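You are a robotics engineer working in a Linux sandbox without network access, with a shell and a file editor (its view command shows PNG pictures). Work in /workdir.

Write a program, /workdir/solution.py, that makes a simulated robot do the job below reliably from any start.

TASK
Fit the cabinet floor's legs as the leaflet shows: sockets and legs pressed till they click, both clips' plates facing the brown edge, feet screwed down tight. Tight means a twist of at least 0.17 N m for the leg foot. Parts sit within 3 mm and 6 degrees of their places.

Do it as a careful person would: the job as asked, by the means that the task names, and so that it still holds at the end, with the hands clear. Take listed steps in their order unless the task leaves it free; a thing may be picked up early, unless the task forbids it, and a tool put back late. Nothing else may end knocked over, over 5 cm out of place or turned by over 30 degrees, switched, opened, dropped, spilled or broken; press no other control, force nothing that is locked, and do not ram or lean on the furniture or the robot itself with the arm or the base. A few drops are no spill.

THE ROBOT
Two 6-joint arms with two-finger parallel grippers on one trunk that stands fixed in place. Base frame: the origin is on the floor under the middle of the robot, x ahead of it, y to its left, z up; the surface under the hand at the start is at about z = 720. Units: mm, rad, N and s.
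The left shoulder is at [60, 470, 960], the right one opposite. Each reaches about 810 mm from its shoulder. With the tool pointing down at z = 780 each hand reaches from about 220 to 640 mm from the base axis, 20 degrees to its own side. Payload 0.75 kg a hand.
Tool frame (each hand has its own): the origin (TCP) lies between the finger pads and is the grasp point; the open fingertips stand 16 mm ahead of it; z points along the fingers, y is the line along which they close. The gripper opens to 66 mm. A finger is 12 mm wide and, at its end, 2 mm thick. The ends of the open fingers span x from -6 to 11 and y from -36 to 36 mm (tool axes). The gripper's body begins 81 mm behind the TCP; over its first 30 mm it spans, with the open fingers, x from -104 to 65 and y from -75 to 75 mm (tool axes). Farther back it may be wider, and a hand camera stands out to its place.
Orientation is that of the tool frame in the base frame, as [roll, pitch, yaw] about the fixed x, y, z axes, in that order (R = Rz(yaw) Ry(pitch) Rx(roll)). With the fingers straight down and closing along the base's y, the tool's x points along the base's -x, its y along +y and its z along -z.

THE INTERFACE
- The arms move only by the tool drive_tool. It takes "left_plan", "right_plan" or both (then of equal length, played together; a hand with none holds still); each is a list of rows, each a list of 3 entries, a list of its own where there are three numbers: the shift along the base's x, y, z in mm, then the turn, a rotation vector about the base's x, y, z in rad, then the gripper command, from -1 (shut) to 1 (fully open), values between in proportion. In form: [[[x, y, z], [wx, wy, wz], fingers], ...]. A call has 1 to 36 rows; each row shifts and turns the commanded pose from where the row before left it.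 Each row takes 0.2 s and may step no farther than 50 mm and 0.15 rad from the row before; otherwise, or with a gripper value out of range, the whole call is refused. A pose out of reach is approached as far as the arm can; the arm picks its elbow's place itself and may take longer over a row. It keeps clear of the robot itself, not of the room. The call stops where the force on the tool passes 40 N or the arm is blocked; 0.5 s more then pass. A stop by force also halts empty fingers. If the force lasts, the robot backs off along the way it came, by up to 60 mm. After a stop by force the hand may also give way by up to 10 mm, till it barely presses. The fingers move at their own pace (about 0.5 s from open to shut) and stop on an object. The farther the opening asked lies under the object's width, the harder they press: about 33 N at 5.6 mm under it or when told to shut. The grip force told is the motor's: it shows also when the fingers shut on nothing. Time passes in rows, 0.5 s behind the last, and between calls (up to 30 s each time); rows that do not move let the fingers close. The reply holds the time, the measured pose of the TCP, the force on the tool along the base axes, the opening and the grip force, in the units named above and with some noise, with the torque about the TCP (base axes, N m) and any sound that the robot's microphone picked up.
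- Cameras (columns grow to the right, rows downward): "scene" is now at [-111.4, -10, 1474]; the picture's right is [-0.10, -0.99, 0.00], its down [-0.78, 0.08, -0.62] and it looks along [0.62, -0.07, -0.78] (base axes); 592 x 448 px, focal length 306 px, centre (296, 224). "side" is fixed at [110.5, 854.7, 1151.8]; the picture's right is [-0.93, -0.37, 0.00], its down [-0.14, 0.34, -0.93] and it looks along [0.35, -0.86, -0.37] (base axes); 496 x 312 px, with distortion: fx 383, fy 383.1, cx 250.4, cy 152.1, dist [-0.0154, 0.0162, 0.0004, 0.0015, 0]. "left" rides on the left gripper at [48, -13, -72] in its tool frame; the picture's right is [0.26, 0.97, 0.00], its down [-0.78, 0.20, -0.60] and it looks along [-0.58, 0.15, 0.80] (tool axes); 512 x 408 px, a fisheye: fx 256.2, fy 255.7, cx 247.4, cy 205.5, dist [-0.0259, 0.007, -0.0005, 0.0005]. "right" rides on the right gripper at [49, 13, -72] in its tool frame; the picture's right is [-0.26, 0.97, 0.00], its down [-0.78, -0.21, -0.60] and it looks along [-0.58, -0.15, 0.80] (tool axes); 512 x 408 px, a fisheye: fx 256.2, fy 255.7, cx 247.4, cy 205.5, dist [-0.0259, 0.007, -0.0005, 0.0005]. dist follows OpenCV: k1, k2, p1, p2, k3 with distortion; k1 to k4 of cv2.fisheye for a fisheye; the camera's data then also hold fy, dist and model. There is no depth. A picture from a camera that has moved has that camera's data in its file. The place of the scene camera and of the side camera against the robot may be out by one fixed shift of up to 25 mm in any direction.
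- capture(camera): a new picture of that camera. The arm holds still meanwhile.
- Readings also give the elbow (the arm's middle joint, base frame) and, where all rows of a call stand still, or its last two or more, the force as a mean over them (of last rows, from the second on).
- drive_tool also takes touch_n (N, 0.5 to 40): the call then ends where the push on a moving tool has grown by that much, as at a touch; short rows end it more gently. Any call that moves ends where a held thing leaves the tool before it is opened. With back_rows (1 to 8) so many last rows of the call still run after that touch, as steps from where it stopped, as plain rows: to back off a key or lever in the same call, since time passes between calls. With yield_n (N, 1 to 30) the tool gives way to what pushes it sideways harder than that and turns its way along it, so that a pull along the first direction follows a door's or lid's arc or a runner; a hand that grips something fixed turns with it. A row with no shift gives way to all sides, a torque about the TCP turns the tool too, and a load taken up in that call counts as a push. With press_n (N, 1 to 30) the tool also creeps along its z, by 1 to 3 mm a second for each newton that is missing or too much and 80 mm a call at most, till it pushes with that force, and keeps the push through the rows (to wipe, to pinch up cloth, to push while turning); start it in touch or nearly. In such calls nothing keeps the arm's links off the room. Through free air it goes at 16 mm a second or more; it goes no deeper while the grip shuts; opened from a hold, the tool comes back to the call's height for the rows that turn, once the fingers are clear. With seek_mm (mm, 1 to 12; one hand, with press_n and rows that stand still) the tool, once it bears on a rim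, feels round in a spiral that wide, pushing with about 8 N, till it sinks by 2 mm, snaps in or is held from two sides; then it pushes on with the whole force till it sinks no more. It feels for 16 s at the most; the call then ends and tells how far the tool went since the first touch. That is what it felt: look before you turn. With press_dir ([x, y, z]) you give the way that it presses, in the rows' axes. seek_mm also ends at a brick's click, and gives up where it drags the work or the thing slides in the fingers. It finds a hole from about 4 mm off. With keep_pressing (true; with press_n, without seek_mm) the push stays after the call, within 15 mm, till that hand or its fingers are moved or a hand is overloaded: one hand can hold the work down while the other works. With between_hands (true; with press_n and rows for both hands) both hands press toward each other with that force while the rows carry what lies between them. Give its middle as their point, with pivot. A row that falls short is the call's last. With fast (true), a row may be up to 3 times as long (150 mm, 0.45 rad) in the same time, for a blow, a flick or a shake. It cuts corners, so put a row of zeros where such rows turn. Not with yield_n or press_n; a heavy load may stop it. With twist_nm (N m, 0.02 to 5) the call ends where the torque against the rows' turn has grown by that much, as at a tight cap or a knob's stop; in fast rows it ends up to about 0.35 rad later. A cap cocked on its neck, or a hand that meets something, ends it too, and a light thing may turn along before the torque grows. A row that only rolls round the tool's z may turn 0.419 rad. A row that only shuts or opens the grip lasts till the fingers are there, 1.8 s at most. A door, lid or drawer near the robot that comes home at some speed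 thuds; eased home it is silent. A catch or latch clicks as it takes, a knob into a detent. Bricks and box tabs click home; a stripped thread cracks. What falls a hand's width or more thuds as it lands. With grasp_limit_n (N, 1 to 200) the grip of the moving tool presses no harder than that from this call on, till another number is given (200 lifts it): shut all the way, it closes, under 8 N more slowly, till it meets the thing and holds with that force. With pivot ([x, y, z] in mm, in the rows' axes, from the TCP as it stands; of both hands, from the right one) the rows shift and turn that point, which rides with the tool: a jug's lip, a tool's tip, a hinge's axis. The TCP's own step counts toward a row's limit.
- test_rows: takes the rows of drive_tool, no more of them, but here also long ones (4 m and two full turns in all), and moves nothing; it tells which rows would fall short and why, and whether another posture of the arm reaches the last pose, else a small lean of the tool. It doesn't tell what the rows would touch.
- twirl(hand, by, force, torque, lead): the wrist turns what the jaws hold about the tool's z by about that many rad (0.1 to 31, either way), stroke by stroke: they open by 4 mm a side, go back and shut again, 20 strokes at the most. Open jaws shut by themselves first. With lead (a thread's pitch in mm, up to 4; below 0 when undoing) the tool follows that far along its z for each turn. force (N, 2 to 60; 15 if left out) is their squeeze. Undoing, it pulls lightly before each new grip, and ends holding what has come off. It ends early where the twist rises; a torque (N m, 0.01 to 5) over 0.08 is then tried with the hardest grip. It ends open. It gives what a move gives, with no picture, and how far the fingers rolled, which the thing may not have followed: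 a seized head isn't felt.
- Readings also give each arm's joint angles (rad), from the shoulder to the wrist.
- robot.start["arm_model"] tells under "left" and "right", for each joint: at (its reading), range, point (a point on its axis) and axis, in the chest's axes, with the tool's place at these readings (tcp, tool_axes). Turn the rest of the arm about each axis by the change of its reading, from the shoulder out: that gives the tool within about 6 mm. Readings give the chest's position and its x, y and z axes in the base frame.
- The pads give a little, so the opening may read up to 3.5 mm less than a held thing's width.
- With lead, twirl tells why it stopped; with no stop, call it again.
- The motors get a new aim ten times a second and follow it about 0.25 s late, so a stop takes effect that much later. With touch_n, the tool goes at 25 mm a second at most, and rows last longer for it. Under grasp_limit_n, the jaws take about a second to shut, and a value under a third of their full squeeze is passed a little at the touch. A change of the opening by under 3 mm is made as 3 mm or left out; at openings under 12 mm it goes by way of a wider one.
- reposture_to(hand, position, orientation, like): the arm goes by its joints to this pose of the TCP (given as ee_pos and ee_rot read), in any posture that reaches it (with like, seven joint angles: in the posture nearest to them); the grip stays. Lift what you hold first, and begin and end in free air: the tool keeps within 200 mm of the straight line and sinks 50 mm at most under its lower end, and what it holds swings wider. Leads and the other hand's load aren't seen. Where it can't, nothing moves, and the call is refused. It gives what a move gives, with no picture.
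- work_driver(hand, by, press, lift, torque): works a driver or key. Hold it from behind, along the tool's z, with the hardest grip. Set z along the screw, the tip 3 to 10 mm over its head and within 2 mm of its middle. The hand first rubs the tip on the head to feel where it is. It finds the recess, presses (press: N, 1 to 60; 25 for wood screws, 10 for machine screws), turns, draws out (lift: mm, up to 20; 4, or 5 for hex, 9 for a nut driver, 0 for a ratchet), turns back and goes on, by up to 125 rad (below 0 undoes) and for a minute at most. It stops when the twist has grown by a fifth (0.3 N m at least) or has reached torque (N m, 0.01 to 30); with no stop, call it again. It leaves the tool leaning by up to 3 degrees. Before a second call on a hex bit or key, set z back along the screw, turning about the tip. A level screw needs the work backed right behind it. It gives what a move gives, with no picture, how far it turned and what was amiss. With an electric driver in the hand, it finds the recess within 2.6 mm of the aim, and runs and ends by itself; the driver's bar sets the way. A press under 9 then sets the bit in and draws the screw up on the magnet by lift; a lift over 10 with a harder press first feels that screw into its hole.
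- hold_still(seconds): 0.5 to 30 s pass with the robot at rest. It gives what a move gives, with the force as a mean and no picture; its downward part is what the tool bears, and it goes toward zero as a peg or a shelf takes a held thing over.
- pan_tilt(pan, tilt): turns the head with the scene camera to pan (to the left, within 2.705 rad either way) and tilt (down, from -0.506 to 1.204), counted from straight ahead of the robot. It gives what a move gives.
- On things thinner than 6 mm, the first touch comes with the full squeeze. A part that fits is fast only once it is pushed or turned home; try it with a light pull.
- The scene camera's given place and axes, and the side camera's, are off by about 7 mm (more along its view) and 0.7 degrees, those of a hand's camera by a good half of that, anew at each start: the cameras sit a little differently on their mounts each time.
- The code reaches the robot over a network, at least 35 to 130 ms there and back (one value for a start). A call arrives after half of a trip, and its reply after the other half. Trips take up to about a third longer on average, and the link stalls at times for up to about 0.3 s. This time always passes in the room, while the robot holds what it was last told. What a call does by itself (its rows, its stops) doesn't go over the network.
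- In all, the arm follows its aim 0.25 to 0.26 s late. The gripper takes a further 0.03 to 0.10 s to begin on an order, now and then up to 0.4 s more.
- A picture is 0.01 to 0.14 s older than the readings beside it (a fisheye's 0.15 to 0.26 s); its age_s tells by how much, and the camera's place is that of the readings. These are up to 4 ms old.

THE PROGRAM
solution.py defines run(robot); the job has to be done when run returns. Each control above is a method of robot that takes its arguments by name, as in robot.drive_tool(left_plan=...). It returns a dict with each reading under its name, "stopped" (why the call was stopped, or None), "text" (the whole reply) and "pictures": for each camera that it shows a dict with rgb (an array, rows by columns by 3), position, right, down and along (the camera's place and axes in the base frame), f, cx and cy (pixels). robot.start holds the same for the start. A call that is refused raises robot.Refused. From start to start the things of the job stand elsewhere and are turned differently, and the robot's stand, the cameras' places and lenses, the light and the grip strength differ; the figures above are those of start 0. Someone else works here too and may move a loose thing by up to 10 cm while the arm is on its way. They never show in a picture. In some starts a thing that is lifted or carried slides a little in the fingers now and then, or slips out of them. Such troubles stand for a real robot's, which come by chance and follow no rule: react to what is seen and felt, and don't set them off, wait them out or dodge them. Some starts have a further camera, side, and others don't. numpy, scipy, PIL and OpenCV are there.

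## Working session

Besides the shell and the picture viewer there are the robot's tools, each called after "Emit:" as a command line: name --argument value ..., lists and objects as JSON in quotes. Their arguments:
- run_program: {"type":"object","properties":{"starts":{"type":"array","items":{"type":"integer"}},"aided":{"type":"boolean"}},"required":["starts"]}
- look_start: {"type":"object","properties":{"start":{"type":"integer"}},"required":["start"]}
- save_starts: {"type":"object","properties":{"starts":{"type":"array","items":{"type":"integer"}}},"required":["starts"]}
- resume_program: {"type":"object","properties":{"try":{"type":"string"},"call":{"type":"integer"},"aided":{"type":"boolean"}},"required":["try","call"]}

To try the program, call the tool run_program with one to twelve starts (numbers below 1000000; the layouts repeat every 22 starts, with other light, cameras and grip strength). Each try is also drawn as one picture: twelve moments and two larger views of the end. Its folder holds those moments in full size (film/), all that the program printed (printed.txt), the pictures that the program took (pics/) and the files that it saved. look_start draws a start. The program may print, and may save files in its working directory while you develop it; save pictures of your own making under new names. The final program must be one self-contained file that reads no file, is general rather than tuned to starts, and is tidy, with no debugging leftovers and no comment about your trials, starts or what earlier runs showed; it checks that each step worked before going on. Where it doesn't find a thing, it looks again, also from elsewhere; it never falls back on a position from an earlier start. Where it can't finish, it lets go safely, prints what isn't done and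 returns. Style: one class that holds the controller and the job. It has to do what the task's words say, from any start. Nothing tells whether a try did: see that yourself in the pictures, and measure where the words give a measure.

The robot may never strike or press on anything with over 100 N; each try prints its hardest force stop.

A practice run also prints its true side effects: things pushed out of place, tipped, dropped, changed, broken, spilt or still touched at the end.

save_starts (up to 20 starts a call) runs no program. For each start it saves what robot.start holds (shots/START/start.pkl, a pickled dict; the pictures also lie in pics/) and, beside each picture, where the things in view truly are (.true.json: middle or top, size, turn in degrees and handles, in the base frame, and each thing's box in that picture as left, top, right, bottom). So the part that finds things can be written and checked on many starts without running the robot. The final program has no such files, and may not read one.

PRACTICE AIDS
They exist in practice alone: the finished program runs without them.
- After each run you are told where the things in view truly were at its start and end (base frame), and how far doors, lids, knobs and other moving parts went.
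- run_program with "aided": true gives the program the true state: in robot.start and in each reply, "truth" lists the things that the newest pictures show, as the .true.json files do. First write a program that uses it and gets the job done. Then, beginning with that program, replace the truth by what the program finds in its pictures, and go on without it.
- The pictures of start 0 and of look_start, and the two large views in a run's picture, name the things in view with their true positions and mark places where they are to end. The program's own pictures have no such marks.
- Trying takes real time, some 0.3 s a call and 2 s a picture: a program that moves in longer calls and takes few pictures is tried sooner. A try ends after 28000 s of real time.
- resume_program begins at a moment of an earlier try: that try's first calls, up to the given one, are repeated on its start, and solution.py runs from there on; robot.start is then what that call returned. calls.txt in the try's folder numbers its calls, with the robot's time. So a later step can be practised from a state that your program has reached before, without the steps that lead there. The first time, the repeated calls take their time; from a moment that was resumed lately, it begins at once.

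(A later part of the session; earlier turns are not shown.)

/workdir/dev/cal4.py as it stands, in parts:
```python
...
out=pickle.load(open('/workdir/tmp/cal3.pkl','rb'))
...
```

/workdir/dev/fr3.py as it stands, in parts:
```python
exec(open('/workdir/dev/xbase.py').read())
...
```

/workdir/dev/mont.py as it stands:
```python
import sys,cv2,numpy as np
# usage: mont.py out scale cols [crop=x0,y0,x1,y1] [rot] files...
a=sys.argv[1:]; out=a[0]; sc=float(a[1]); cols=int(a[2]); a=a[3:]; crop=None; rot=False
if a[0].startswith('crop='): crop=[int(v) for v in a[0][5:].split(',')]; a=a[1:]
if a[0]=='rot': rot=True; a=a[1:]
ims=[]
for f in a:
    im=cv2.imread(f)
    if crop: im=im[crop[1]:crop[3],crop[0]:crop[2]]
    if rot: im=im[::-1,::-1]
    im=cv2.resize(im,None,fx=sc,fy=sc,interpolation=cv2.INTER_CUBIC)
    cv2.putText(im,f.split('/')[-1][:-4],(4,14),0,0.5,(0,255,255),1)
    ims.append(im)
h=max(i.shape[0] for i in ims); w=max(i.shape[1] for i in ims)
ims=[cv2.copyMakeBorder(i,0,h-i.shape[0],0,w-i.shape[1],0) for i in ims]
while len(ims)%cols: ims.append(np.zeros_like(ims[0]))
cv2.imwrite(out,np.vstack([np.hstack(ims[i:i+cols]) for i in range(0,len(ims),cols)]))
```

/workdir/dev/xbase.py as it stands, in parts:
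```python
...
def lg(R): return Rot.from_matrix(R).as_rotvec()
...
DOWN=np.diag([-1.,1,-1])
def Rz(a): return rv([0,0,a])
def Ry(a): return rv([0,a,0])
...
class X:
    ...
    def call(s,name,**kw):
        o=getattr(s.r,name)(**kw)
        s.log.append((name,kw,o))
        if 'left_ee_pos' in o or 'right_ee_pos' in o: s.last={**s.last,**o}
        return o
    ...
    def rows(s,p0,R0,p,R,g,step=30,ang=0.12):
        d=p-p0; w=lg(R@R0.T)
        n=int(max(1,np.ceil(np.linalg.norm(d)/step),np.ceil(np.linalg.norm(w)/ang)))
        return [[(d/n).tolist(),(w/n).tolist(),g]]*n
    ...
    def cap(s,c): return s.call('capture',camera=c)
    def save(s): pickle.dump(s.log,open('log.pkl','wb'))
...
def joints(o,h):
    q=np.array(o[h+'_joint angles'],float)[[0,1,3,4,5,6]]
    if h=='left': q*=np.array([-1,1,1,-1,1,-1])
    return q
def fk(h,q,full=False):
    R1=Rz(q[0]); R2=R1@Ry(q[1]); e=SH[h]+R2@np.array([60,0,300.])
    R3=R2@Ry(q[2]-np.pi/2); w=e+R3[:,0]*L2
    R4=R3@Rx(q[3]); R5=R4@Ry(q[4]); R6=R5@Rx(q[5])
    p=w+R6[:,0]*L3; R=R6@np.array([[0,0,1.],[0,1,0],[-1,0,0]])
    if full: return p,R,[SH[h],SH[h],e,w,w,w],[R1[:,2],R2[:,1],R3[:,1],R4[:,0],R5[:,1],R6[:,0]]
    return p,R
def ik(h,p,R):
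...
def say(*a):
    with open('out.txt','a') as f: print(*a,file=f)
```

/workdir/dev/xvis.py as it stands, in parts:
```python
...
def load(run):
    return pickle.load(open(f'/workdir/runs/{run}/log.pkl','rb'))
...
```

```bash
cd /workdir/dev; grep -v '^left_\|^right_\|^chest' ../runs/005_start0/out.txt; cat > fr2.py <<'EOF'
exec(open('/workdir/dev/xbase.py').read())
for run in ('005_start0','005_start4'):
    rec=pickle.load(open(f'/workdir/runs/{run}/rec.pkl','rb')); q0=rec[0][1]; print(run,q0)
    for j in range(6):
        r=[x for x in rec if x[0]==f'j{j}']
        if j==0: print('  c ',np.array([np.degrees(x[1]-q0)[j] for x in r]))
        print(j,'q-c',np.array([np.degrees(x[2]-x[1])[j] for x in r]))
    print('creep',np.array([np.degrees(x[2]-x[1])[1] for x in rec if x[0]=='creep']))
    for x in rec:
        if x[0][:1] in ('f','t'):
            p,R,O,A=fk('left',x[2],True); J=np.array([np.r_[np.cross(A[j],p-O[j])/1000,A[j]] for j in range(6)]).T
            print(x[0][1:].replace(' ',''),np.degrees(x[1]-x[2]),-J.T@np.r_[x[3],x[4]],np.array(x[3])@Rz(x[2][0]),p-fk('left',q0)[0],x[5] or '')
EOF
python3 fr2.py
```

```text
1 right go [ 300. -450. 1000.] err [4.4 2.2 4.7] [ 0.44 -0.17  0.32] F [1.1, -0.2, 1.2] None t 2.2
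time_s: 3.6
head pan, tilt: [-0.105, 0.901]
[-0.1  2.3 -3.5]
005_start0 [-0.79  0.79  1.13  0.    1.23 -0.19]
  c  [ 1.   2.   3.   2.5  2.   1.5  1.   0.5  0.  -1.  -2.  -1.5 -1.  -0.5  0. ]
0 q-c [-0.02 -0.04 -0.04  0.24  0.23  0.06  0.13  0.21  0.24  0.09  0.11 -0.03 -0.1  -0.15 -0.26]
1 q-c [0.48 0.28 0.45 0.97 1.39 1.93 2.28 2.19 2.36 1.91 1.93 1.39 0.88 0.37 0.44]
2 q-c [ 0.11  0.41  0.44  0.61  0.62  0.52  1.06  0.42  0.92  0.81  1.04  0.76  0.21  0.03 -0.06]
3 q-c [-0.32  0.1   0.08  0.14  0.33  0.14  0.32  0.14  0.32  0.13  0.16 -0.1  -0.05 -0.07 -0.12]
4 q-c [ 0.01  0.06 -0.44  0.08  0.52  0.42  0.4   0.02  0.17  0.44  0.36 -0.39  0.02  0.19 -0.3 ]
5 q-c [-0.25 -0.39 -0.19 -0.1   0.07  0.4   0.33  0.1   0.44  0.06  0.21 -0.36 -0.25 -0.48 -0.22]
creep [0.45 0.48 0.49 0.61 0.62]
ouch [ 0.05  0.8   0.06 -0.18 -1.13  0.33] [ 0.28  8.29  2.16  0.07 -1.74 -0.01] [-7.71 -0.5  18.6 ] [ -0.5   0.6 -65.2] 
(0,0,5,0) [-0.01  1.42  0.3  -0.   -0.98  0.24] [ 0.15 11.53  4.06  0.11 -1.5   0.04] [-6.43 -0.35 24.2 ] [ -0.4   0.6 -65.3] 
(0,0,10,0) [-0.02  2.1   0.4   0.04 -0.67  0.22] [-0.16 15.15  6.01 -0.03 -1.36  0.01] [-5.8   0.28 30.7 ] [ -0.4   0.5 -65.4] 
(0,0,15,0) [-0.06  2.69  0.7   0.16 -0.62  0.11] [-0.22 17.69  7.25 -0.04 -1.34  0.03] [-6.01  0.36 35.4 ] [ -0.4   0.5 -65.5] 
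(0,0,20,0) [ 0.    3.33  1.08  0.18 -0.49  0.11] [ 0.2  -0.24 -0.61  0.07 -0.41 -0.01] [-2.05 -0.35  0.3 ] [ -0.2  -0.6 -64.7] stopped in row 4 (left hand): the force on the tool passed its limit at 41 N (the readings are from after the stop); the commanded pose is now the measured one
(0,0,25,0) [-0.09  3.98  1.27  0.23 -0.64  0.06] [-0.34  1.33  0.87 -0.09  0.21 -0.  ] [0.78 0.64 2.1 ] [ -0.5   0.7 -64.8] 
(4,0,25,0) [-0.06  3.74  1.01  0.16 -1.11  0.06] [ 0.03  2.15  0.46  0.04 -0.55  0.01] [-2.33 -0.07  5.  ] [  1.9  -1.8 -64.7] 
(8,0,25,0) [-0.04  3.57  0.71  0.15 -0.89  0.01] [ 0.23 -0.31 -1.21  0.08 -0.92  0.  ] [-4.24 -0.42  1.1 ] [  5.9  -6.  -64.1] 
(0,0,25,0) [-0.01  3.98  1.25  0.09  0.34  0.03] [-0.21  3.79  3.35 -0.05  1.29 -0.02] [5.8  0.42 4.7 ] [  1.6  -1.9 -64.8] 
(-4,0,25,0) [-0.12  4.26  1.41  0.18 -0.23 -0.01] [0.19 3.28 2.44 0.05 0.72 0.  ] [ 3.18 -0.36  4.8 ] [ -3.2   4.  -64.9] 
(-8,0,25,0) [-0.13  4.49  1.62  0.08 -0.2  -0.09] [0.24 4.43 3.13 0.14 0.8  0.02] [ 3.75 -0.5   6.8 ] [ -6.7   8.  -65.1] 
(0,0,25,0) [-0.13  4.14  0.9   0.1  -1.43  0.01] [-0.19  3.12  0.22 -0.03 -1.19  0.03] [-5.09  0.29  8.  ] [ -3.1   4.4 -65. ] 
(0,1,25,0) [ 0.64  4.19  0.79  0.69 -0.88 -0.22] [ 1.17  2.08  0.19  0.41 -0.66 -0.05] [-3.54 -2.12  5.1 ] [ -1.3   4.1 -65. ] 
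(0,2,25,0) [ 1.38  4.13  0.95  0.89 -0.83 -0.07] [ 1.8   2.89  1.23  0.68 -0.21  0.05] [-0.64 -3.46  5.8 ] [  1.1   5.2 -64.8] 
(0,0,25,0) [-0.44  4.12  0.94 -0.19 -0.69  0.02] [-0.78  4.52  2.15 -0.32 -0.15  0.02] [-0.13  1.42  8.7 ] [  1.5   5.1 -65. ] 
(0,-1,25,0) [-1.27  4.13  0.9  -0.68 -0.62  0.55] [-1.85  3.18  1.52 -0.66 -0.09  0.03] [-0.11  3.4   6.1 ] [  1.    4.5 -65.1] 
(0,-2,25,0) [-1.79  4.13  0.9  -0.66 -0.6   0.34] [-1.94  3.29  1.15 -0.67 -0.41  0.01] [-1.89  3.62  6.9 ] [ -2.6   0.7 -65. ] 
(0,0,25,0) [ 0.02  4.09  0.99  0.61 -0.7   0.11] [ 0.41  1.79  0.12  0.15 -0.58  0.01] [-3.32 -0.78  4.4 ] [ -3.1   0.2 -65. ] 
(0,0,15,0) [ 0.    2.96  0.75  0.19 -0.75  0.05] [-0.25 -0.89 -1.01 -0.09 -0.48 -0.01] [-2.33  0.49 -0.8 ] [ -0.4  -0.5 -62.8] 
(0,0,5,0) [ 0.02  1.78  1.28  0.07 -0.73  0.07] [ 0.37 -0.93 -0.58  0.11 -0.08  0.02] [-0.57 -0.71 -1.6 ] [  4.7  -5.3 -57.3] 
005_start4 [-0.64  0.57  1.53  0.    1.05 -0.04]
  c  [ 1.   2.   3.   2.5  2.   1.5  1.   0.5  0.  -1.  -2.  -1.5 -1.  -0.5  0. ]
0 q-c [-0.26 -0.26 -0.26  0.07  0.06  0.04 -0.04  0.04  0.02 -0.14  0.07 -0.16 -0.13 -0.29 -0.31]
1 q-c [0.42 0.19 0.48 0.96 1.42 1.79 1.94 1.99 1.8  1.88 1.88 1.36 0.86 0.34 0.42]
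2 q-c [ 0.18 -0.08  0.3   0.71  0.87  0.63  0.21  0.53  0.65  0.53  0.82  0.31  0.2   0.17  0.18]
3 q-c [-0.13 -0.19 -0.12 -0.08 -0.18  0.38  0.34  0.04  0.07  0.25 -0.03 -0.45 -0.42  0.   -0.49]
4 q-c [-0.55 -0.51 -0.59  0.18  0.33  0.44  0.37  0.1   0.31 -0.04  0.91 -0.04 -0.4  -0.37 -0.44]
5 q-c [ 0.1   0.   -0.3   0.09  0.04  0.09 -0.02  0.57  0.07  0.23  0.23 -0.15 -0.64 -0.06 -0.26]
creep [0.38 0.47 0.5  0.5  0.51]
ouch [-0.01  1.05  0.26  0.05 -1.42 -0.19] [-0.41 10.01  1.79 -0.11 -2.35 -0.01] [-10.59   0.89  26.  ] [  0.3  -0.3 -63.3] 
(0,0,5,0) [-0.01  1.67  0.31  0.04 -1.06 -0.12] [-0.26 13.48  3.78 -0.04 -2.16  0.04] [-9.66  0.46 33.  ] [  0.3  -0.3 -63.4] 
(0,0,10,0) [-0.01  2.18  0.6   0.04 -1.06 -0.12] [-0.21 14.45  4.15 -0.06 -2.14 -0.02] [-10.3    0.49  35.  ] [  0.3  -0.3 -63.4] 
(0,0,15,0) [-0.12  2.78  0.85 -0.12 -1.11 -0.02] [-0.01 -0.35 -0.54  0.01 -0.22  0.01] [-1.36 -0.01 -0.3 ] [  1.    0.9 -62.8] stopped in row 3 (left hand): the force on the tool passed its limit at 45 N (the readings are from after the stop); the commanded pose is now the measured one
(0,0,20,0) [-0.12  3.28  1.11 -0.05 -1.02 -0.07] [ 0.03  4.42  2.55 -0.02  0.18 -0.03] [1.36 0.01 9.  ] [  1.    0.7 -63. ] 
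(0,0,25,0) [-0.12  3.78  1.41 -0.05 -1.01 -0.07] [-0.1   5.79  3.91 -0.06  0.67 -0.  ] [ 3.68  0.22 10.9 ] [  1.    0.7 -63.1] 
(4,0,25,0) [-0.15  3.68  0.86  0.01 -1.89 -0.07] [ 0.16  5.04  0.86  0.08 -1.22  0.02] [-5.42 -0.38 13.2 ] [  1.8   0.2 -62.9] 
(8,0,25,0) [-0.14  3.53  0.4   0.01 -1.27 -0.07] [ 0.33  3.69  0.48  0.09 -1.05 -0.04] [-4.39 -0.61 10.  ] [  7.1  -3.8 -62.6] 
(0,0,25,0) [-0.13  3.81  1.38  0.09 -0.5   0.01] [-0.12  4.74  3.47 -0.07  0.9  -0.03] [3.48 0.32 8.2 ] [  2.2  -0.6 -62.9] 
(-4,0,25,0) [-0.13  4.    1.77  0.13 -0.22 -0.02] [-0.09  6.38  5.35 -0.03  1.61 -0.  ] [ 7.18  0.18 10.2 ] [ -1.    1.6 -63. ] 
(-8,0,25,0) [-0.03  4.27  1.94 -0.01 -0.45  0.17] [-0.33  7.69  6.29 -0.05  1.76  0.02] [ 8.33  0.66 12.7 ] [ -6.7   5.3 -63.2] 
(0,0,25,0) [-0.09  3.99  0.94  0.02 -1.96 -0.02] [ 0.09  6.    1.    0.08 -1.52  0.02] [-6.4  -0.24 15.9 ] [ -3.9   3.7 -63.2] 
(0,1,25,0) [ 0.58  3.98  0.92  0.72 -1.7  -0.  ] [ 0.75  6.04  1.16  0.32 -1.38  0.02] [-5.98 -1.66 15.7 ] [ -3.1   3.6 -63.4] 
(0,2,25,0) [ 1.36  3.97  0.94  1.15 -1.66 -0.56] [ 2.04  5.76  1.33  0.77 -1.17  0.01] [-4.95 -4.41 14.7 ] [ -2.8   3.6 -63.4] 
(0,0,25,0) [-0.1   3.99  0.94 -0.16 -1.61 -0.21] [-0.1   6.15  1.53 -0.1  -1.17 -0.06] [-4.96  0.33 15.5 ] [ -2.6   3.5 -63.3] 
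(0,-1,25,0) [-0.87  4.05  0.82 -0.66 -1.44 -0.22] [-1.74  5.46  0.9  -0.62 -1.34  0.01] [-5.93  3.72 14.4 ] [ -2.6   3.4 -63.2] 
(0,-2,25,0) [-1.63  4.07  0.89 -1.1  -1.5   0.3 ] [-1.9   4.58  1.   -0.72 -0.89 -0.02] [-4.36  4.13 11.6 ] [ -2.6   2.9 -62.8] 
(0,0,25,0) [-0.13  4.08  0.85  0.14 -1.43 -0.02] [ 0.27  4.99  1.71  0.11 -0.58  0.02] [-2.53 -0.61 11.8 ] [ -2.7   2.8 -62.9] 
(0,0,15,0) [-0.14  3.    0.58  0.13 -1.4  -0.02] [-0.03 -0.3  -0.9   0.01 -0.55  0.02] [-2.5   0.03  0.5 ] [ -1.    1.7 -62.1] 
(0,0,5,0) [-0.13  2.01  0.72  0.09 -1.23 -0.22] [-0.04 -0.58 -0.41 -0.05 -0.16 -0.01] [-0.2  0.1 -0.9] [  3.5  -1.5 -58.9] 
```

```bash
cd /workdir; ls . dev runs
cd dev; cat > fr3.py <<'EOF'
exec(open('/workdir/dev/xbase.py').read())
for run in ('005_start0','005_start4'):
    rec=pickle.load(open(f'/workdir/runs/{run}/rec.pkl','rb')); L=pickle.load(open(f'/workdir/runs/{run}/log.pkl','rb'))
    D=[o for n,k,o in L if n=='drive_tool' and 'left_plan' in k]; print(len(D),len(rec))
    for j in range(6):
        print(j,'q-c',np.array([np.degrees(joints(o,'left')-x[1])[j] for x,o in zip(rec,D) if x[0]==f'j{j}']))
    e=np.array([fk('left',joints(o,'left'))[0]-o['left_ee_pos'] for o in D]); print('fk-ee',e.mean(0),e.std(0))
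    print('still joints while j5 moves'); 
    print(np.array([np.r_[np.degrees(joints(o,'left')-x[1])[:5],np.array(o['left_ee_pos'])-fk('left',rec[0][1])[0]] for x,o in zip(rec,D) if x[0]=='j5'])[:7])
    # stiffness after the stop: regress torque on (c-q)
    k=[i for i,x in enumerate(rec) if x[5]][0]; A=[];T=[]
    for x,o in list(zip(rec,D))[k+2:-3]:
        q=joints(o,'left'); p,R,O,Ax=fk('left',q,True); J=np.array([np.r_[np.cross(Ax[j],p-O[j])/1000,Ax[j]] for j in range(6)]).T
        A.append(x[1]-q); T.append(-J.T@np.r_[x[3],x[4]])
    A=np.array(A);T=np.array(T)
    print('K',[round(1/np.polyfit(T[:,j],A[:,j],1)[0]) for j in range(5)],[round(np.corrcoef(T[:,j],A[:,j])[0,1],2) for j in range(5)])
EOF
python3 fr3.py
```

```text
.:
dev
pics
runs
shots
solution.py
start0
tmp

dev:
cal1.py
cal2.py
cal3.py
cal4.py
e1.py
e2.py
e3.py
e4.py
fr1.py
fr2.py
mont.py
xbase.py
xvis.py

runs:
002_start0
003_start0
003_start2
003_start4
004_start0
005_start0
005_start4
118 118
0 q-c [-0.    0.03  0.    0.22  0.2   0.13  0.23  0.21  0.31  0.11  0.07 -0.02 -0.12 -0.22 -0.32]
1 q-c [0.58 0.33 0.47 0.97 1.47 1.97 2.47 2.23 2.5  2.01 2.09 1.48 0.98 0.48 0.61]
2 q-c [-0.1   0.22  0.31  0.52  0.51  0.43  0.71  0.4   0.73  0.76  0.95  0.51  0.13 -0.09 -0.19]
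3 q-c [-0.31  0.01 -0.02  0.08  0.29  0.22  0.32  0.19  0.29  0.08  0.11 -0.22 -0.09 -0.02 -0.17]
4 q-c [ 0.09  0.29 -0.3   0.2   0.58  0.57  0.49  0.19  0.29  0.49  0.46 -0.22  0.09  0.16 -0.34]
5 q-c [-0.18 -0.26 -0.17 -0.07  0.2   0.53  0.34  0.1   0.42  0.22  0.25 -0.25 -0.18 -0.39 -0.15]
fk-ee [ 0.27 -0.09 -0.2 ] [0.32 0.3  0.4 ]
still joints while j5 moves
[[  0.02   1.01   0.62  -0.    -0.34  -3.3    3.2  -11.6 ]
 [  0.02   0.89   0.62  -0.    -0.34  -3.4    3.2  -11.7 ]
 [  0.02   0.89   0.62  -0.    -0.34  -3.4    3.3  -11.7 ]
 [  0.02   0.89   0.62  -0.    -0.34  -3.5    3.3  -11.7 ]
 [  0.02   0.89   0.62  -0.    -0.23  -3.6    3.4  -11.6 ]
 [  0.02   0.89   0.62  -0.    -0.23  -3.5    3.3  -11.5 ]
 [  0.02   0.89   0.62  -0.    -0.23  -3.5    3.3  -11.5 ]]
K [79, 445, 393, 47, 94] [np.float64(0.97), np.float64(0.69), np.float64(0.8), np.float64(0.97), np.float64(0.95)]
118 118
0 q-c [-0.2  -0.34 -0.31  0.08  0.06 -0.01 -0.02  0.07  0.06 -0.09  0.11 -0.22 -0.09 -0.3  -0.34]
1 q-c [0.53 0.33 0.54 1.04 1.54 1.92 2.02 2.01 1.82 1.9  1.93 1.43 0.93 0.43 0.44]
2 q-c [ 0.1  -0.21  0.1   0.6   0.76  0.46  0.1   0.37  0.58  0.38  0.69  0.19  0.09  0.05  0.18]
3 q-c [-0.08 -0.22 -0.08 -0.09 -0.11  0.39  0.38  0.02 -0.    0.2  -0.01 -0.51 -0.38 -0.07 -0.52]
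4 q-c [-0.51 -0.43 -0.39  0.28  0.61  0.59  0.57  0.1   0.31  0.17  0.88 -0.02 -0.29 -0.33 -0.43]
5 q-c [ 0.09  0.12 -0.19  0.19  0.12  0.11  0.09  0.53  0.12  0.2   0.23 -0.1  -0.6  -0.01 -0.28]
fk-ee [ 0.27 -0.21 -0.16] [0.24 0.25 0.28]
still joints while j5 moves
[[ 0.06  0.84  0.3  -0.    0.2  -3.6   3.   -8.  ]
 [ 0.06  0.84  0.3  -0.11  0.08 -3.6   2.5  -8.  ]
 [ 0.06  0.84  0.3  -0.11  0.08 -3.4   2.6  -8.  ]
 [ 0.    0.84  0.18 -0.    0.2  -3.3   2.6  -8.  ]
 [ 0.    0.9   0.18 -0.    0.2  -3.3   2.7  -8.  ]
 [ 0.    0.9   0.18 -0.    0.2  -3.2   2.7  -8.  ]
 [ 0.    0.9   0.18  0.11  0.2  -3.2   2.8  -7.9 ]]
K [86, 377, 278, 40, 124] [np.float64(0.96), np.float64(0.79), np.float64(0.96), np.float64(0.97), np.float64(0.95)]
```

```bash
cd /workdir/dev; cat > e5.py <<'EOF'
PLAY=np.radians([0.13,0.72,0.30,0.18,0.36,0.28])
def sag(h,q):
    p,R,O,A=fk(h,q,True); hd=np.array([np.cos(q[0]),np.sin(q[0]),0])
    e,w,t=(O[2]-O[1])@hd,(O[3]-O[1])@hd,(O[3]+R[:,2]*85-O[1])@hd
    g1=9.81e-3*(0.8*e/2+0.7*(e+w)/2+0.8*t); g2=9.81e-3*(0.7*(w-e)/2+0.8*(t-e))
    return np.array([0,g1/370,g2/420,0,0,0])
class S:
    def __init__(s,x,h): s.x=x; s.h=h; s.lag=np.zeros(6); s.read()
    def read(s): s.q=ik(s.h,*s.x.pose(s.h))
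    def follow(s,path,still=1,eps=np.radians(.04)):
        h=s.h; lag=s.lag.copy(); c0=s.q-sag(h,s.q)+lag; p0,R0=fk(h,c0); prev=s.q.copy(); rows=[]; q0=s.q
        for q in path:
            d=q-prev; m=np.abs(d)>eps; lag=np.where(m,np.sign(d)*PLAY,lag); prev=np.where(m,q,prev)
            c=prev-sag(h,q)+lag; p,R=fk(h,c); rows.append([(p-p0).tolist(),lg(R@R0.T).tolist(),s.x.g[h]]); p0,R0=p,R
        rows+=[[[0,0,0],[0,0,0],s.x.g[h]]]*still
        for i in range(0,len(rows),36): o=s.x.call('drive_tool',**{h+'_plan':rows[i:i+36]})
        s.read(); raw=c-(s.q-sag(h,s.q))
        moved=(np.abs(s.q-q0)>np.radians(.25))&(np.sign(s.q-q0)==np.sign(lag))
        s.lag=np.where(moved,lag,np.clip(raw,-PLAY,PLAY)); return o
    def go(s,p,R,its=1,tag='',still=1):
        qt=ik(s.h,p,R); p0,R0=fk(s.h,s.q); out=[]
        n=int(max(1,np.ceil(np.linalg.norm(p-p0)/22),np.ceil(np.abs(qt-s.q).max()/.06),np.ceil(np.linalg.norm(lg(R@R0.T))/.08)))
        path=[s.q+(qt-s.q)*k/n for k in range(1,n+1)]
        for i in range(its):
            s.follow(path,still); path=[qt]; out.append((s.x.pose(s.h)[0]-p,np.degrees(s.q-qt)))
        return out
def run(robot):
    x=X(robot); rng=np.random.default_rng(3); res=[]
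    fl=np.array([t for t in robot.start['truth'] if t['name']=='cabinet floor'][0]['centre'])
    try:
        A={h:S(x,h) for h in ('left','right')}
        A['right'].go(np.array([300,-450,1000.]),DOWN)
        for h,sg in (('left',1),('right',-1)):
            a=A[h]; P=np.array([fl[0]-60,fl[1]+sg*110,815.]); R=Rz(-sg*.3)@DOWN
            a.go(P+[0,0,80],R); a.go(P,R)
            for g in (1,.5,0,-.5,-1,1):
                x.g[h]=g; x.call('drive_tool',**{h+'_plan':[[[0,0,0],[0,0,0],g]]*4}); x.cap(h)
            a.read()
            if h=='left':
                for k in range(10): res.append(a.go(P+[30,30,30]+rng.uniform(-1,1,3)*(30 if k%2 else 6),R,its=4,still=k//5))
            a.go(np.array([300,450*sg,1000.]),DOWN)
        # right camera looks at left gripper
        for P,R in (([380,120,900],DOWN),):
            A['right'].go(np.array([380,-130,960.]),Rz(np.pi/2)@Ry(-.75)@DOWN)
            for yaw in (0,-.8,-1.57,-2.3,.8):
                A['left'].go(np.array(P,float),Rz(yaw)@R); x.call('hold_still',seconds=.5); x.cap('right'); x.cap('side')
    finally:
        pickle.dump(res,open('rec.pkl','wb')); x.save()
EOF
cat xbase.py e5.py > ../solution.py
```

```text
(no output)
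```

Emit:
run_program --starts '[0,2,4,8]' --aided true

```text
start 0: the program ran to its end; ended at 120 s after 93 calls; force stops 0; side effects: none; picture: runs/006_start0/film.png
truly, at the start (base frame, mm): toe-kick clip middle [315.0, 182.0, 739.0], turned -64.0 degrees; toe-kick clip middle [267.0, -167.0, 727.0], turned 21.0 degrees; leg socket middle [612.0, 342.0, 749.0], turned 64.0 degrees; cabinet leg middle [341.0, 298.0, 748.0], turned -57.0 degrees; leg foot middle [378.0, 418.0, 735.0], turned -96.0 degrees; leg socket middle [287.0, -300.0, 743.0], turned 0.0 degrees; cabinet leg middle [413.0, -451.0, 748.0], turned 105.0 degrees; leg foot middle [634.0, -378.0, 735.0], turned 40.0 degrees; leg socket middle [472.0, 421.0, 737.0], turned 3.0 degrees; cabinet leg middle [466.0, 287.0, 748.0], turned 14.0 degrees; leg foot middle [590.0, 215.0, 747.0], turned 115.0 degrees; leg socket middle [364.0, -547.0, 737.0], turned -56.0 degrees; cabinet leg middle [507.0, -601.0, 736.0], turned -139.0 degrees; leg foot middle [451.0, -306.0, 747.0], turned 155.0 degrees; cabinet floor middle [460.0, -60.0, 741.0], turned -90.0 degrees; cabinet legs kit board middle [460.0, -60.0, 734.0], turned -90.0 degrees
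truly, at the end (base frame, mm): toe-kick clip middle [315.0, 182.0, 739.0], turned -64.0 degrees; toe-kick clip middle [267.0, -167.0, 727.0], turned 21.0 degrees; leg socket middle [612.0, 342.0, 749.0], turned 64.0 degrees; cabinet leg middle [341.0, 298.0, 748.0], turned -57.0 degrees; leg foot middle [378.0, 418.0, 735.0], turned -96.0 degrees; leg socket middle [287.0, -300.0, 743.0], turned 0.0 degrees; cabinet leg middle [413.0, -451.0, 748.0], turned 105.0 degrees; leg foot middle [634.0, -378.0, 735.0], turned 40.0 degrees; leg socket middle [472.0, 421.0, 737.0], turned 3.0 degrees; cabinet leg middle [466.0, 287.0, 748.0], turned 14.0 degrees; leg foot middle [590.0, 215.0, 747.0], turned 115.0 degrees; leg socket middle [364.0, -547.0, 737.0], turned -56.0 degrees; cabinet leg middle [507.0, -601.0, 736.0], turned -139.0 degrees; leg foot middle [451.0, -306.0, 747.0], turned 155.0 degrees; cabinet floor middle [460.0, -60.0, 741.0], turned -90.0 degrees; cabinet legs kit board middle [460.0, -60.0, 734.0], turned -90.0 degrees

start 2: the program ran to its end; ended at 122 s after 93 calls; force stops 0; side effects: none; picture: runs/006_start2/film.png
truly, at the start (base frame, mm): toe-kick clip middle [377.0, 473.0, 727.0], turned -44.0 degrees; toe-kick clip middle [692.0, -287.0, 734.0], turned -11.0 degrees; leg socket middle [496.0, 244.0, 749.0], turned 116.0 degrees; cabinet leg middle [501.0, 315.0, 748.0], turned 38.0 degrees; leg foot middle [353.0, 324.0, 747.0], turned -175.0 degrees; leg socket middle [365.0, -250.0, 749.0], turned 164.0 degrees; cabinet leg middle [465.0, -243.0, 748.0], turned 112.0 degrees; leg foot middle [349.0, -468.0, 735.0], turned -173.0 degrees; leg socket middle [377.0, 240.0, 749.0], turned 98.0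 degrees; cabinet leg middle [647.0, 244.0, 748.0], turned -105.0 degrees; leg foot middle [576.0, 452.0, 737.0], turned -158.0 degrees; leg socket middle [580.0, -262.0, 751.0], turned 149.0 degrees; cabinet leg middle [618.0, -499.0, 736.0], turned 7.0 degrees; leg foot middle [645.0, -412.0, 747.0], turned 130.0 degrees; cabinet floor middle [510.0, -10.0, 741.0], turned -90.0 degrees; cabinet legs kit board middle [510.0, -10.0, 734.0], turned -90.0 degrees
truly, at the end (base frame, mm): toe-kick clip middle [377.0, 473.0, 727.0], turned -44.0 degrees; toe-kick clip middle [692.0, -287.0, 734.0], turned -11.0 degrees; leg socket middle [496.0, 244.0, 749.0], turned 116.0 degrees; cabinet leg middle [501.0, 315.0, 748.0], turned 38.0 degrees; leg foot middle [353.0, 324.0, 747.0], turned -175.0 degrees; leg socket middle [365.0, -250.0, 749.0], turned 164.0 degrees; cabinet leg middle [465.0, -243.0, 748.0], turned 112.0 degrees; leg foot middle [349.0, -468.0, 735.0], turned -173.0 degrees; leg socket middle [377.0, 240.0, 749.0], turned 98.0 degrees; cabinet leg middle [647.0, 244.0, 748.0], turned -105.0 degrees; leg foot middle [576.0, 452.0, 737.0], turned -158.0 degrees; leg socket middle [580.0, -262.0, 751.0], turned 149.0 degrees; cabinet leg middle [618.0, -499.0, 736.0], turned 7.0 degrees; leg foot middle [645.0, -412.0, 747.0], turned 130.0 degrees; cabinet floor middle [510.0, -10.0, 741.0], turned -90.0 degrees; cabinet legs kit board middle [510.0, -10.0, 734.0], turned -90.0 degrees

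start 4: the program ran to its end; ended at 121 s after 93 calls; force stops 0; side effects: none; picture: runs/006_start4/film.png
truly, at the start (base frame, mm): toe-kick clip middle [636.0, 295.0, 736.0], turned 70.0 degrees; toe-kick clip middle [498.0, -261.0, 739.0], turned 44.0 degrees; leg socket middle [424.0, 337.0, 749.0], turned 172.0 degrees; cabinet leg middle [613.0, 427.0, 748.0], turned -1.0 degrees; leg foot middle [547.0, 496.0, 735.0], turned 133.0 degrees; leg socket middle [422.0, -385.0, 749.0], turned -179.0 degrees; cabinet leg middle [307.0, -392.0, 748.0], turned -173.0 degrees; leg foot middle [612.0, -425.0, 735.0], turned 146.0 degrees; leg socket middle [545.0, 295.0, 751.0], turned -90.0 degrees; cabinet leg middle [576.0, 364.0, 748.0], turned 117.0 degrees; leg foot middle [302.0, 479.0, 747.0], turned -62.0 degrees; leg socket middle [643.0, -230.0, 741.0], turned -36.0 degrees; cabinet leg middle [389.0, -277.0, 748.0], turned 78.0 degrees; leg foot middle [526.0, -398.0, 747.0], turned 39.0 degrees; cabinet floor middle [460.0, 40.0, 741.0], turned -90.0 degrees; cabinet legs kit board middle [460.0, 40.0, 734.0], turned -90.0 degrees
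truly, at the end (base frame, mm): toe-kick clip middle [636.0, 295.0, 736.0], turned 70.0 degrees; toe-kick clip middle [498.0, -261.0, 739.0], turned 44.0 degrees; leg socket middle [424.0, 337.0, 749.0], turned 172.0 degrees; cabinet leg middle [613.0, 427.0, 748.0], turned -1.0 degrees; leg foot middle [547.0, 496.0, 735.0], turned 133.0 degrees; leg socket middle [422.0, -385.0, 749.0], turned -179.0 degrees; cabinet leg middle [307.0, -392.0, 748.0], turned -173.0 degrees; leg foot middle [612.0, -425.0, 735.0], turned 146.0 degrees; leg socket middle [545.0, 295.0, 751.0], turned -90.0 degrees; cabinet leg middle [576.0, 364.0, 748.0], turned 117.0 degrees; leg foot middle [302.0, 479.0, 747.0], turned -62.0 degrees; leg socket middle [643.0, -230.0, 741.0], turned -36.0 degrees; cabinet leg middle [389.0, -277.0, 748.0], turned 78.0 degrees; leg foot middle [526.0, -398.0, 747.0], turned 39.0 degrees; cabinet floor middle [460.0, 40.0, 741.0], turned -90.0 degrees; cabinet legs kit board middle [460.0, 40.0, 734.0], turned -90.0 degrees

start 8: the program ran to its end; ended at 122 s after 93 calls; force stops 0; side effects: none; picture: runs/006_start8/film.png
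truly, at the start (base frame, mm): toe-kick clip middle [442.0, 213.0, 739.0], turned -163.0 degrees; toe-kick clip middle [459.0, -407.0, 739.0], turned 113.0 degrees; leg socket middle [327.0, 376.0, 749.0], turned 173.0 degrees; cabinet leg middle [637.0, 325.0, 736.0], turned -91.0 degrees; leg foot middle [406.0, 330.0, 748.0], turned -177.0 degrees; leg socket middle [323.0, -521.0, 738.0], turned -76.0 degrees; cabinet leg middle [305.0, -307.0, 748.0], turned -165.0 degrees; leg foot middle [586.0, -553.0, 735.0], turned 88.0 degrees; leg socket middle [363.0, 245.0, 749.0], turned 143.0 degrees; cabinet leg middle [582.0, 430.0, 736.0], turned -156.0 degrees; leg foot middle [545.0, 281.0, 747.0], turned -75.0 degrees; leg socket middle [533.0, -322.0, 751.0], turned -170.0 degrees; cabinet leg middle [566.0, -490.0, 748.0], turned -145.0 degrees; leg foot middle [695.0, -328.0, 735.0], turned -109.0 degrees; cabinet floor middle [460.0, -60.0, 741.0], turned -90.0 degrees; cabinet legs kit board middle [460.0, -60.0, 734.0], turned -90.0 degrees
truly, at the end (base frame, mm): toe-kick clip middle [442.0, 213.0, 739.0], turned -163.0 degrees; toe-kick clip middle [459.0, -407.0, 739.0], turned 113.0 degrees; leg socket middle [327.0, 376.0, 749.0], turned 173.0 degrees; cabinet leg middle [637.0, 325.0, 736.0], turned -91.0 degrees; leg foot middle [406.0, 330.0, 748.0], turned -177.0 degrees; leg socket middle [323.0, -521.0, 738.0], turned -76.0 degrees; cabinet leg middle [305.0, -307.0, 748.0], turned -165.0 degrees; leg foot middle [586.0, -553.0, 735.0], turned 88.0 degrees; leg socket middle [363.0, 245.0, 749.0], turned 143.0 degrees; cabinet leg middle [582.0, 430.0, 736.0], turned -156.0 degrees; leg foot middle [545.0, 281.0, 747.0], turned -75.0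 degrees; leg socket middle [533.0, -322.0, 751.0], turned -170.0 degrees; cabinet leg middle [566.0, -490.0, 748.0], turned -145.0 degrees; cabinet floor middle [460.0, -60.0, 741.0], turned -90.0 degrees; cabinet legs kit board middle [460.0, -60.0, 734.0], turned -90.0 degrees; cabinet legs leaflet middle [727.0, -12.0, 853.0], turned -88.0 degrees
```

```bash
cd /workdir/dev; python3 - <<'EOF'
import pickle,numpy as np,glob
np.set_printoptions(precision=2,suppress=True,linewidth=170)
E=[];Q=[]
for f in sorted(glob.glob('/workdir/runs/006_*/rec.pkl')):
    r=pickle.load(open(f,'rb')); E.append([[a for a,b in x] for x in r]); Q.append([[b for a,b in x] for x in r])
E=np.array(E);Q=np.array(Q); print(E.shape)
for sl in (slice(0,5),slice(5,10)):
    print(np.c_[np.sqrt((E[:,sl]**2).mean((0,1))),np.sqrt((Q[:,sl]**2).mean((0,1)))])
for k in (5,6,7): print(np.c_[E[0,k],Q[0,k]])
EOF
ls ../runs/006_start0/pics | grep png | tr '\n' ' '
```

```text
(4, 10, 4, 3)
[[1.11 2.05 2.17 0.15 0.46 0.72 0.14 0.51 0.32]
 [1.01 1.27 0.85 0.11 0.26 0.49 0.16 0.41 0.33]
 [1.23 1.25 1.73 0.07 0.23 0.29 0.12 0.38 0.31]
 [1.24 1.11 1.21 0.11 0.17 0.27 0.23 0.39 0.28]]
[[1.28 1.19 2.1  0.11 0.36 0.49 0.19 0.4  0.22]
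 [1.1  0.88 0.72 0.07 0.22 0.34 0.19 0.41 0.31]
 [1.07 1.22 1.82 0.07 0.18 0.32 0.18 0.43 0.24]
 [1.02 1.01 1.45 0.07 0.15 0.36 0.21 0.36 0.2 ]]
[[ 0.02  1.25  1.59 -0.01 -0.45  0.56  0.29 -0.21 -0.09]
 [ 0.12  0.05  0.19  0.    0.16 -0.34  0.03  0.33 -0.02]
 [ 0.72 -0.75 -2.51  0.07  0.13  0.24 -0.2  -0.67  0.14]
 [-0.68  1.35  1.09  0.06  0.18 -0.55 -0.04  1.   -0.41]]
[[ 1.75 -1.51 -1.52 -0.04  0.45 -0.55  0.18 -0.13 -0.  ]
 [-1.35 -0.11  0.98 -0.03 -0.27  0.31 -0.25 -0.04  0.03]
 [-0.15  0.89  1.28 -0.05 -0.34  0.39  0.31 -0.15 -0.11]
 [-0.25 -0.21  0.98 -0.01 -0.   -0.19 -0.08  0.28 -0.01]]
[[ 0.09  0.4  -0.24 -0.03  0.05 -0.05  0.19  0.1  -0.09]
 [ 0.89 -1.9  -0.04 -0.    0.01 -0.02 -0.2  -0.55  0.48]
 [-1.21  1.1   0.16 -0.04  0.03 -0.09  0.09  0.56 -0.37]
 [ 1.19 -0.9   0.36  0.06 -0.1   0.13 -0.1  -0.53  0.4 ]]
000_left.png 000_right.png 000_scene.png 000_side.png 006_left.png 008_left.png 011_left.png 013_left.png 015_left.png 018_left.png 072_right.png 074_right.png 076_right.png 079_right.png 081_right.png 083_right.png 091_right.png 092_side.png 095_right.png 096_side.png 100_right.png 101_side.png 105_right.png 106_side.png 111_right.png 112_side.png 
```

```bash
cd /workdir/dev; cat > e6.py <<'EOF'
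def run(robot):
    x=X(robot); rec=[]; hs=('left','right')
    P={'left':np.array([450,250,900.]),'right':np.array([450,-250,900.])}
    def jgo(dc,still=0,tag=''):
        kw={}
        for h in hs:
            p0,R0=x.cmd[h]; p,R=fk(h,q0[h]+dc); x.cmd[h]=(p,R)
            kw[h+'_plan']=[[(p-p0).tolist(),lg(R@R0.T).tolist(),1]]+[[[0,0,0],[0,0,0],1]]*still
        o=x.call('drive_tool',**kw); rec.append((tag,dc,[joints(o,h)-q0[h] for h in hs],[ik(h,*x.pose(h))-q0[h] for h in hs]))
    try:
        q0={}
        for h in hs:
            x.call('reposture_to',hand=h,position=P[h].tolist(),orientation=Rot.from_matrix(DOWN).as_euler('xyz').tolist()); x.cmd[h]=(P[h],DOWN); q0[h]=ik(h,P[h],DOWN)
        for rep in range(2):
            jgo(np.radians(-1)*np.ones(6),still=2); 
            for a in list(np.arange(0,3.01,.125))+list(np.arange(2.875,-.01,-.125)): jgo(np.radians(a)*np.ones(6),tag=rep)
    finally:
        pickle.dump(rec,open('rec.pkl','wb')); x.save()
EOF
cat xbase.py e6.py > ../solution.py; cd ..; P=runs/006_start0/pics; python3 dev/mont.py tmp/b.png 1.4 2 $P/091_right.png $P/095_right.png $P/100_right.png $P/105_right.png;  python3 dev/mont.py tmp/a.png 4 3 crop=190,0,310,130 $P/092_side.png $P/101_side.png $P/112_side.png
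```

```text
(no output)
```

Emit:
run_program --starts '[0]'

```text
start 0: the program ran to its end; ended at 81 s after 102 calls; force stops 0; side effects: none; picture: runs/007_start0/film.png
truly, at the start (base frame, mm): toe-kick clip middle [315.0, 182.0, 739.0], turned -64.0 degrees; toe-kick clip middle [267.0, -167.0, 727.0], turned 21.0 degrees; leg socket middle [612.0, 342.0, 749.0], turned 64.0 degrees; cabinet leg middle [341.0, 298.0, 748.0], turned -57.0 degrees; leg foot middle [378.0, 418.0, 735.0], turned -96.0 degrees; leg socket middle [287.0, -300.0, 743.0], turned 0.0 degrees; cabinet leg middle [413.0, -451.0, 748.0], turned 105.0 degrees; leg foot middle [634.0, -378.0, 735.0], turned 40.0 degrees; leg socket middle [472.0, 421.0, 737.0], turned 3.0 degrees; cabinet leg middle [466.0, 287.0, 748.0], turned 14.0 degrees; leg foot middle [590.0, 215.0, 747.0], turned 115.0 degrees; leg socket middle [364.0, -547.0, 737.0], turned -56.0 degrees; cabinet leg middle [507.0, -601.0, 736.0], turned -139.0 degrees; leg foot middle [451.0, -306.0, 747.0], turned 155.0 degrees; cabinet floor middle [460.0, -60.0, 741.0], turned -90.0 degrees; cabinet legs kit board middle [460.0, -60.0, 734.0], turned -90.0 degrees
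truly, at the end (base frame, mm): toe-kick clip middle [315.0, 182.0, 739.0], turned -64.0 degrees; toe-kick clip middle [267.0, -167.0, 727.0], turned 21.0 degrees; leg socket middle [612.0, 342.0, 749.0], turned 64.0 degrees; cabinet leg middle [341.0, 298.0, 748.0], turned -57.0 degrees; leg foot middle [378.0, 418.0, 735.0], turned -96.0 degrees; leg socket middle [287.0, -300.0, 743.0], turned 0.0 degrees; cabinet leg middle [413.0, -451.0, 748.0], turned 105.0 degrees; leg foot middle [634.0, -378.0, 735.0], turned 40.0 degrees; leg socket middle [472.0, 421.0, 737.0], turned 3.0 degrees; cabinet leg middle [466.0, 287.0, 748.0], turned 14.0 degrees; leg foot middle [590.0, 215.0, 747.0], turned 115.0 degrees; leg socket middle [364.0, -547.0, 737.0], turned -56.0 degrees; cabinet leg middle [507.0, -601.0, 736.0], turned -139.0 degrees; leg foot middle [451.0, -306.0, 747.0], turned 155.0 degrees; cabinet floor middle [460.0, -60.0, 741.0], turned -90.0 degrees; cabinet legs kit board middle [460.0, -60.0, 734.0], turned -90.0 degrees
```

```bash
cd /workdir/dev; cat > plot.py <<'EOF'
import numpy as np,cv2
def plot(series,w=500,h=300,title='',dots=True):
    im=np.full((h,w,3),255,np.uint8); X=np.concatenate([np.asarray(s[0],float) for s in series]); Y=np.concatenate([np.asarray(s[1],float) for s in series])
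    x0,x1,y0,y1=X.min(),X.max()+1e-9,Y.min(),Y.max()+1e-9
    f=lambda x,y:(int(45+(x-x0)/(x1-x0)*(w-55)),int(h-20-(y-y0)/(y1-y0)*(h-40)))
    for t in np.linspace(0,1,5):
        y=y0+t*(y1-y0);x=x0+t*(x1-x0);cv2.line(im,f(x0,y),f(x1,y),(225,)*3);cv2.line(im,f(x,y0),f(x,y1),(225,)*3)
        cv2.putText(im,f'{y:.3g}',(0,f(x0,y)[1]+4),0,.38,(0,0,0));cv2.putText(im,f'{x:.3g}',(f(x,y0)[0]-14,h-5),0,.38,(0,0,0))
    for k,s in enumerate(series):
        c=[(200,0,0),(0,0,220),(0,150,0),(0,140,255),(160,0,160),(90,90,90)][k%6]; P=[f(a,b) for a,b in zip(*s)]
        for a,b in zip(P,P[1:]): cv2.line(im,a,b,c,1,16)
        if dots:
            for a in P: cv2.circle(im,a,2,c,-1)
    cv2.putText(im,title,(50,14),0,.5,(0,0,0)); return im
def grid(ims,cols,out):
    ims=list(ims)
    while len(ims)%cols: ims.append(np.zeros_like(ims[0]))
    cv2.imwrite(out,np.vstack([np.hstack(ims[i:i+cols]) for i in range(0,len(ims),cols)]))
EOF
python3 - <<'EOF'
import pickle; from plot import *
r=pickle.load(open('/workdir/runs/007_start0/rec.pkl','rb'))
grid([plot([([np.degrees(x[1][j]) for x in r if x[0]==rep],[np.degrees(x[2][h][j]) for x in r if x[0]==rep]) for h in (0,1) for rep in (0,1)],title=f'j{j}',w=460,h=340) for j in range(6)],3,'/workdir/tmp/c.png')
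EOF
```

```text
(no output)
```

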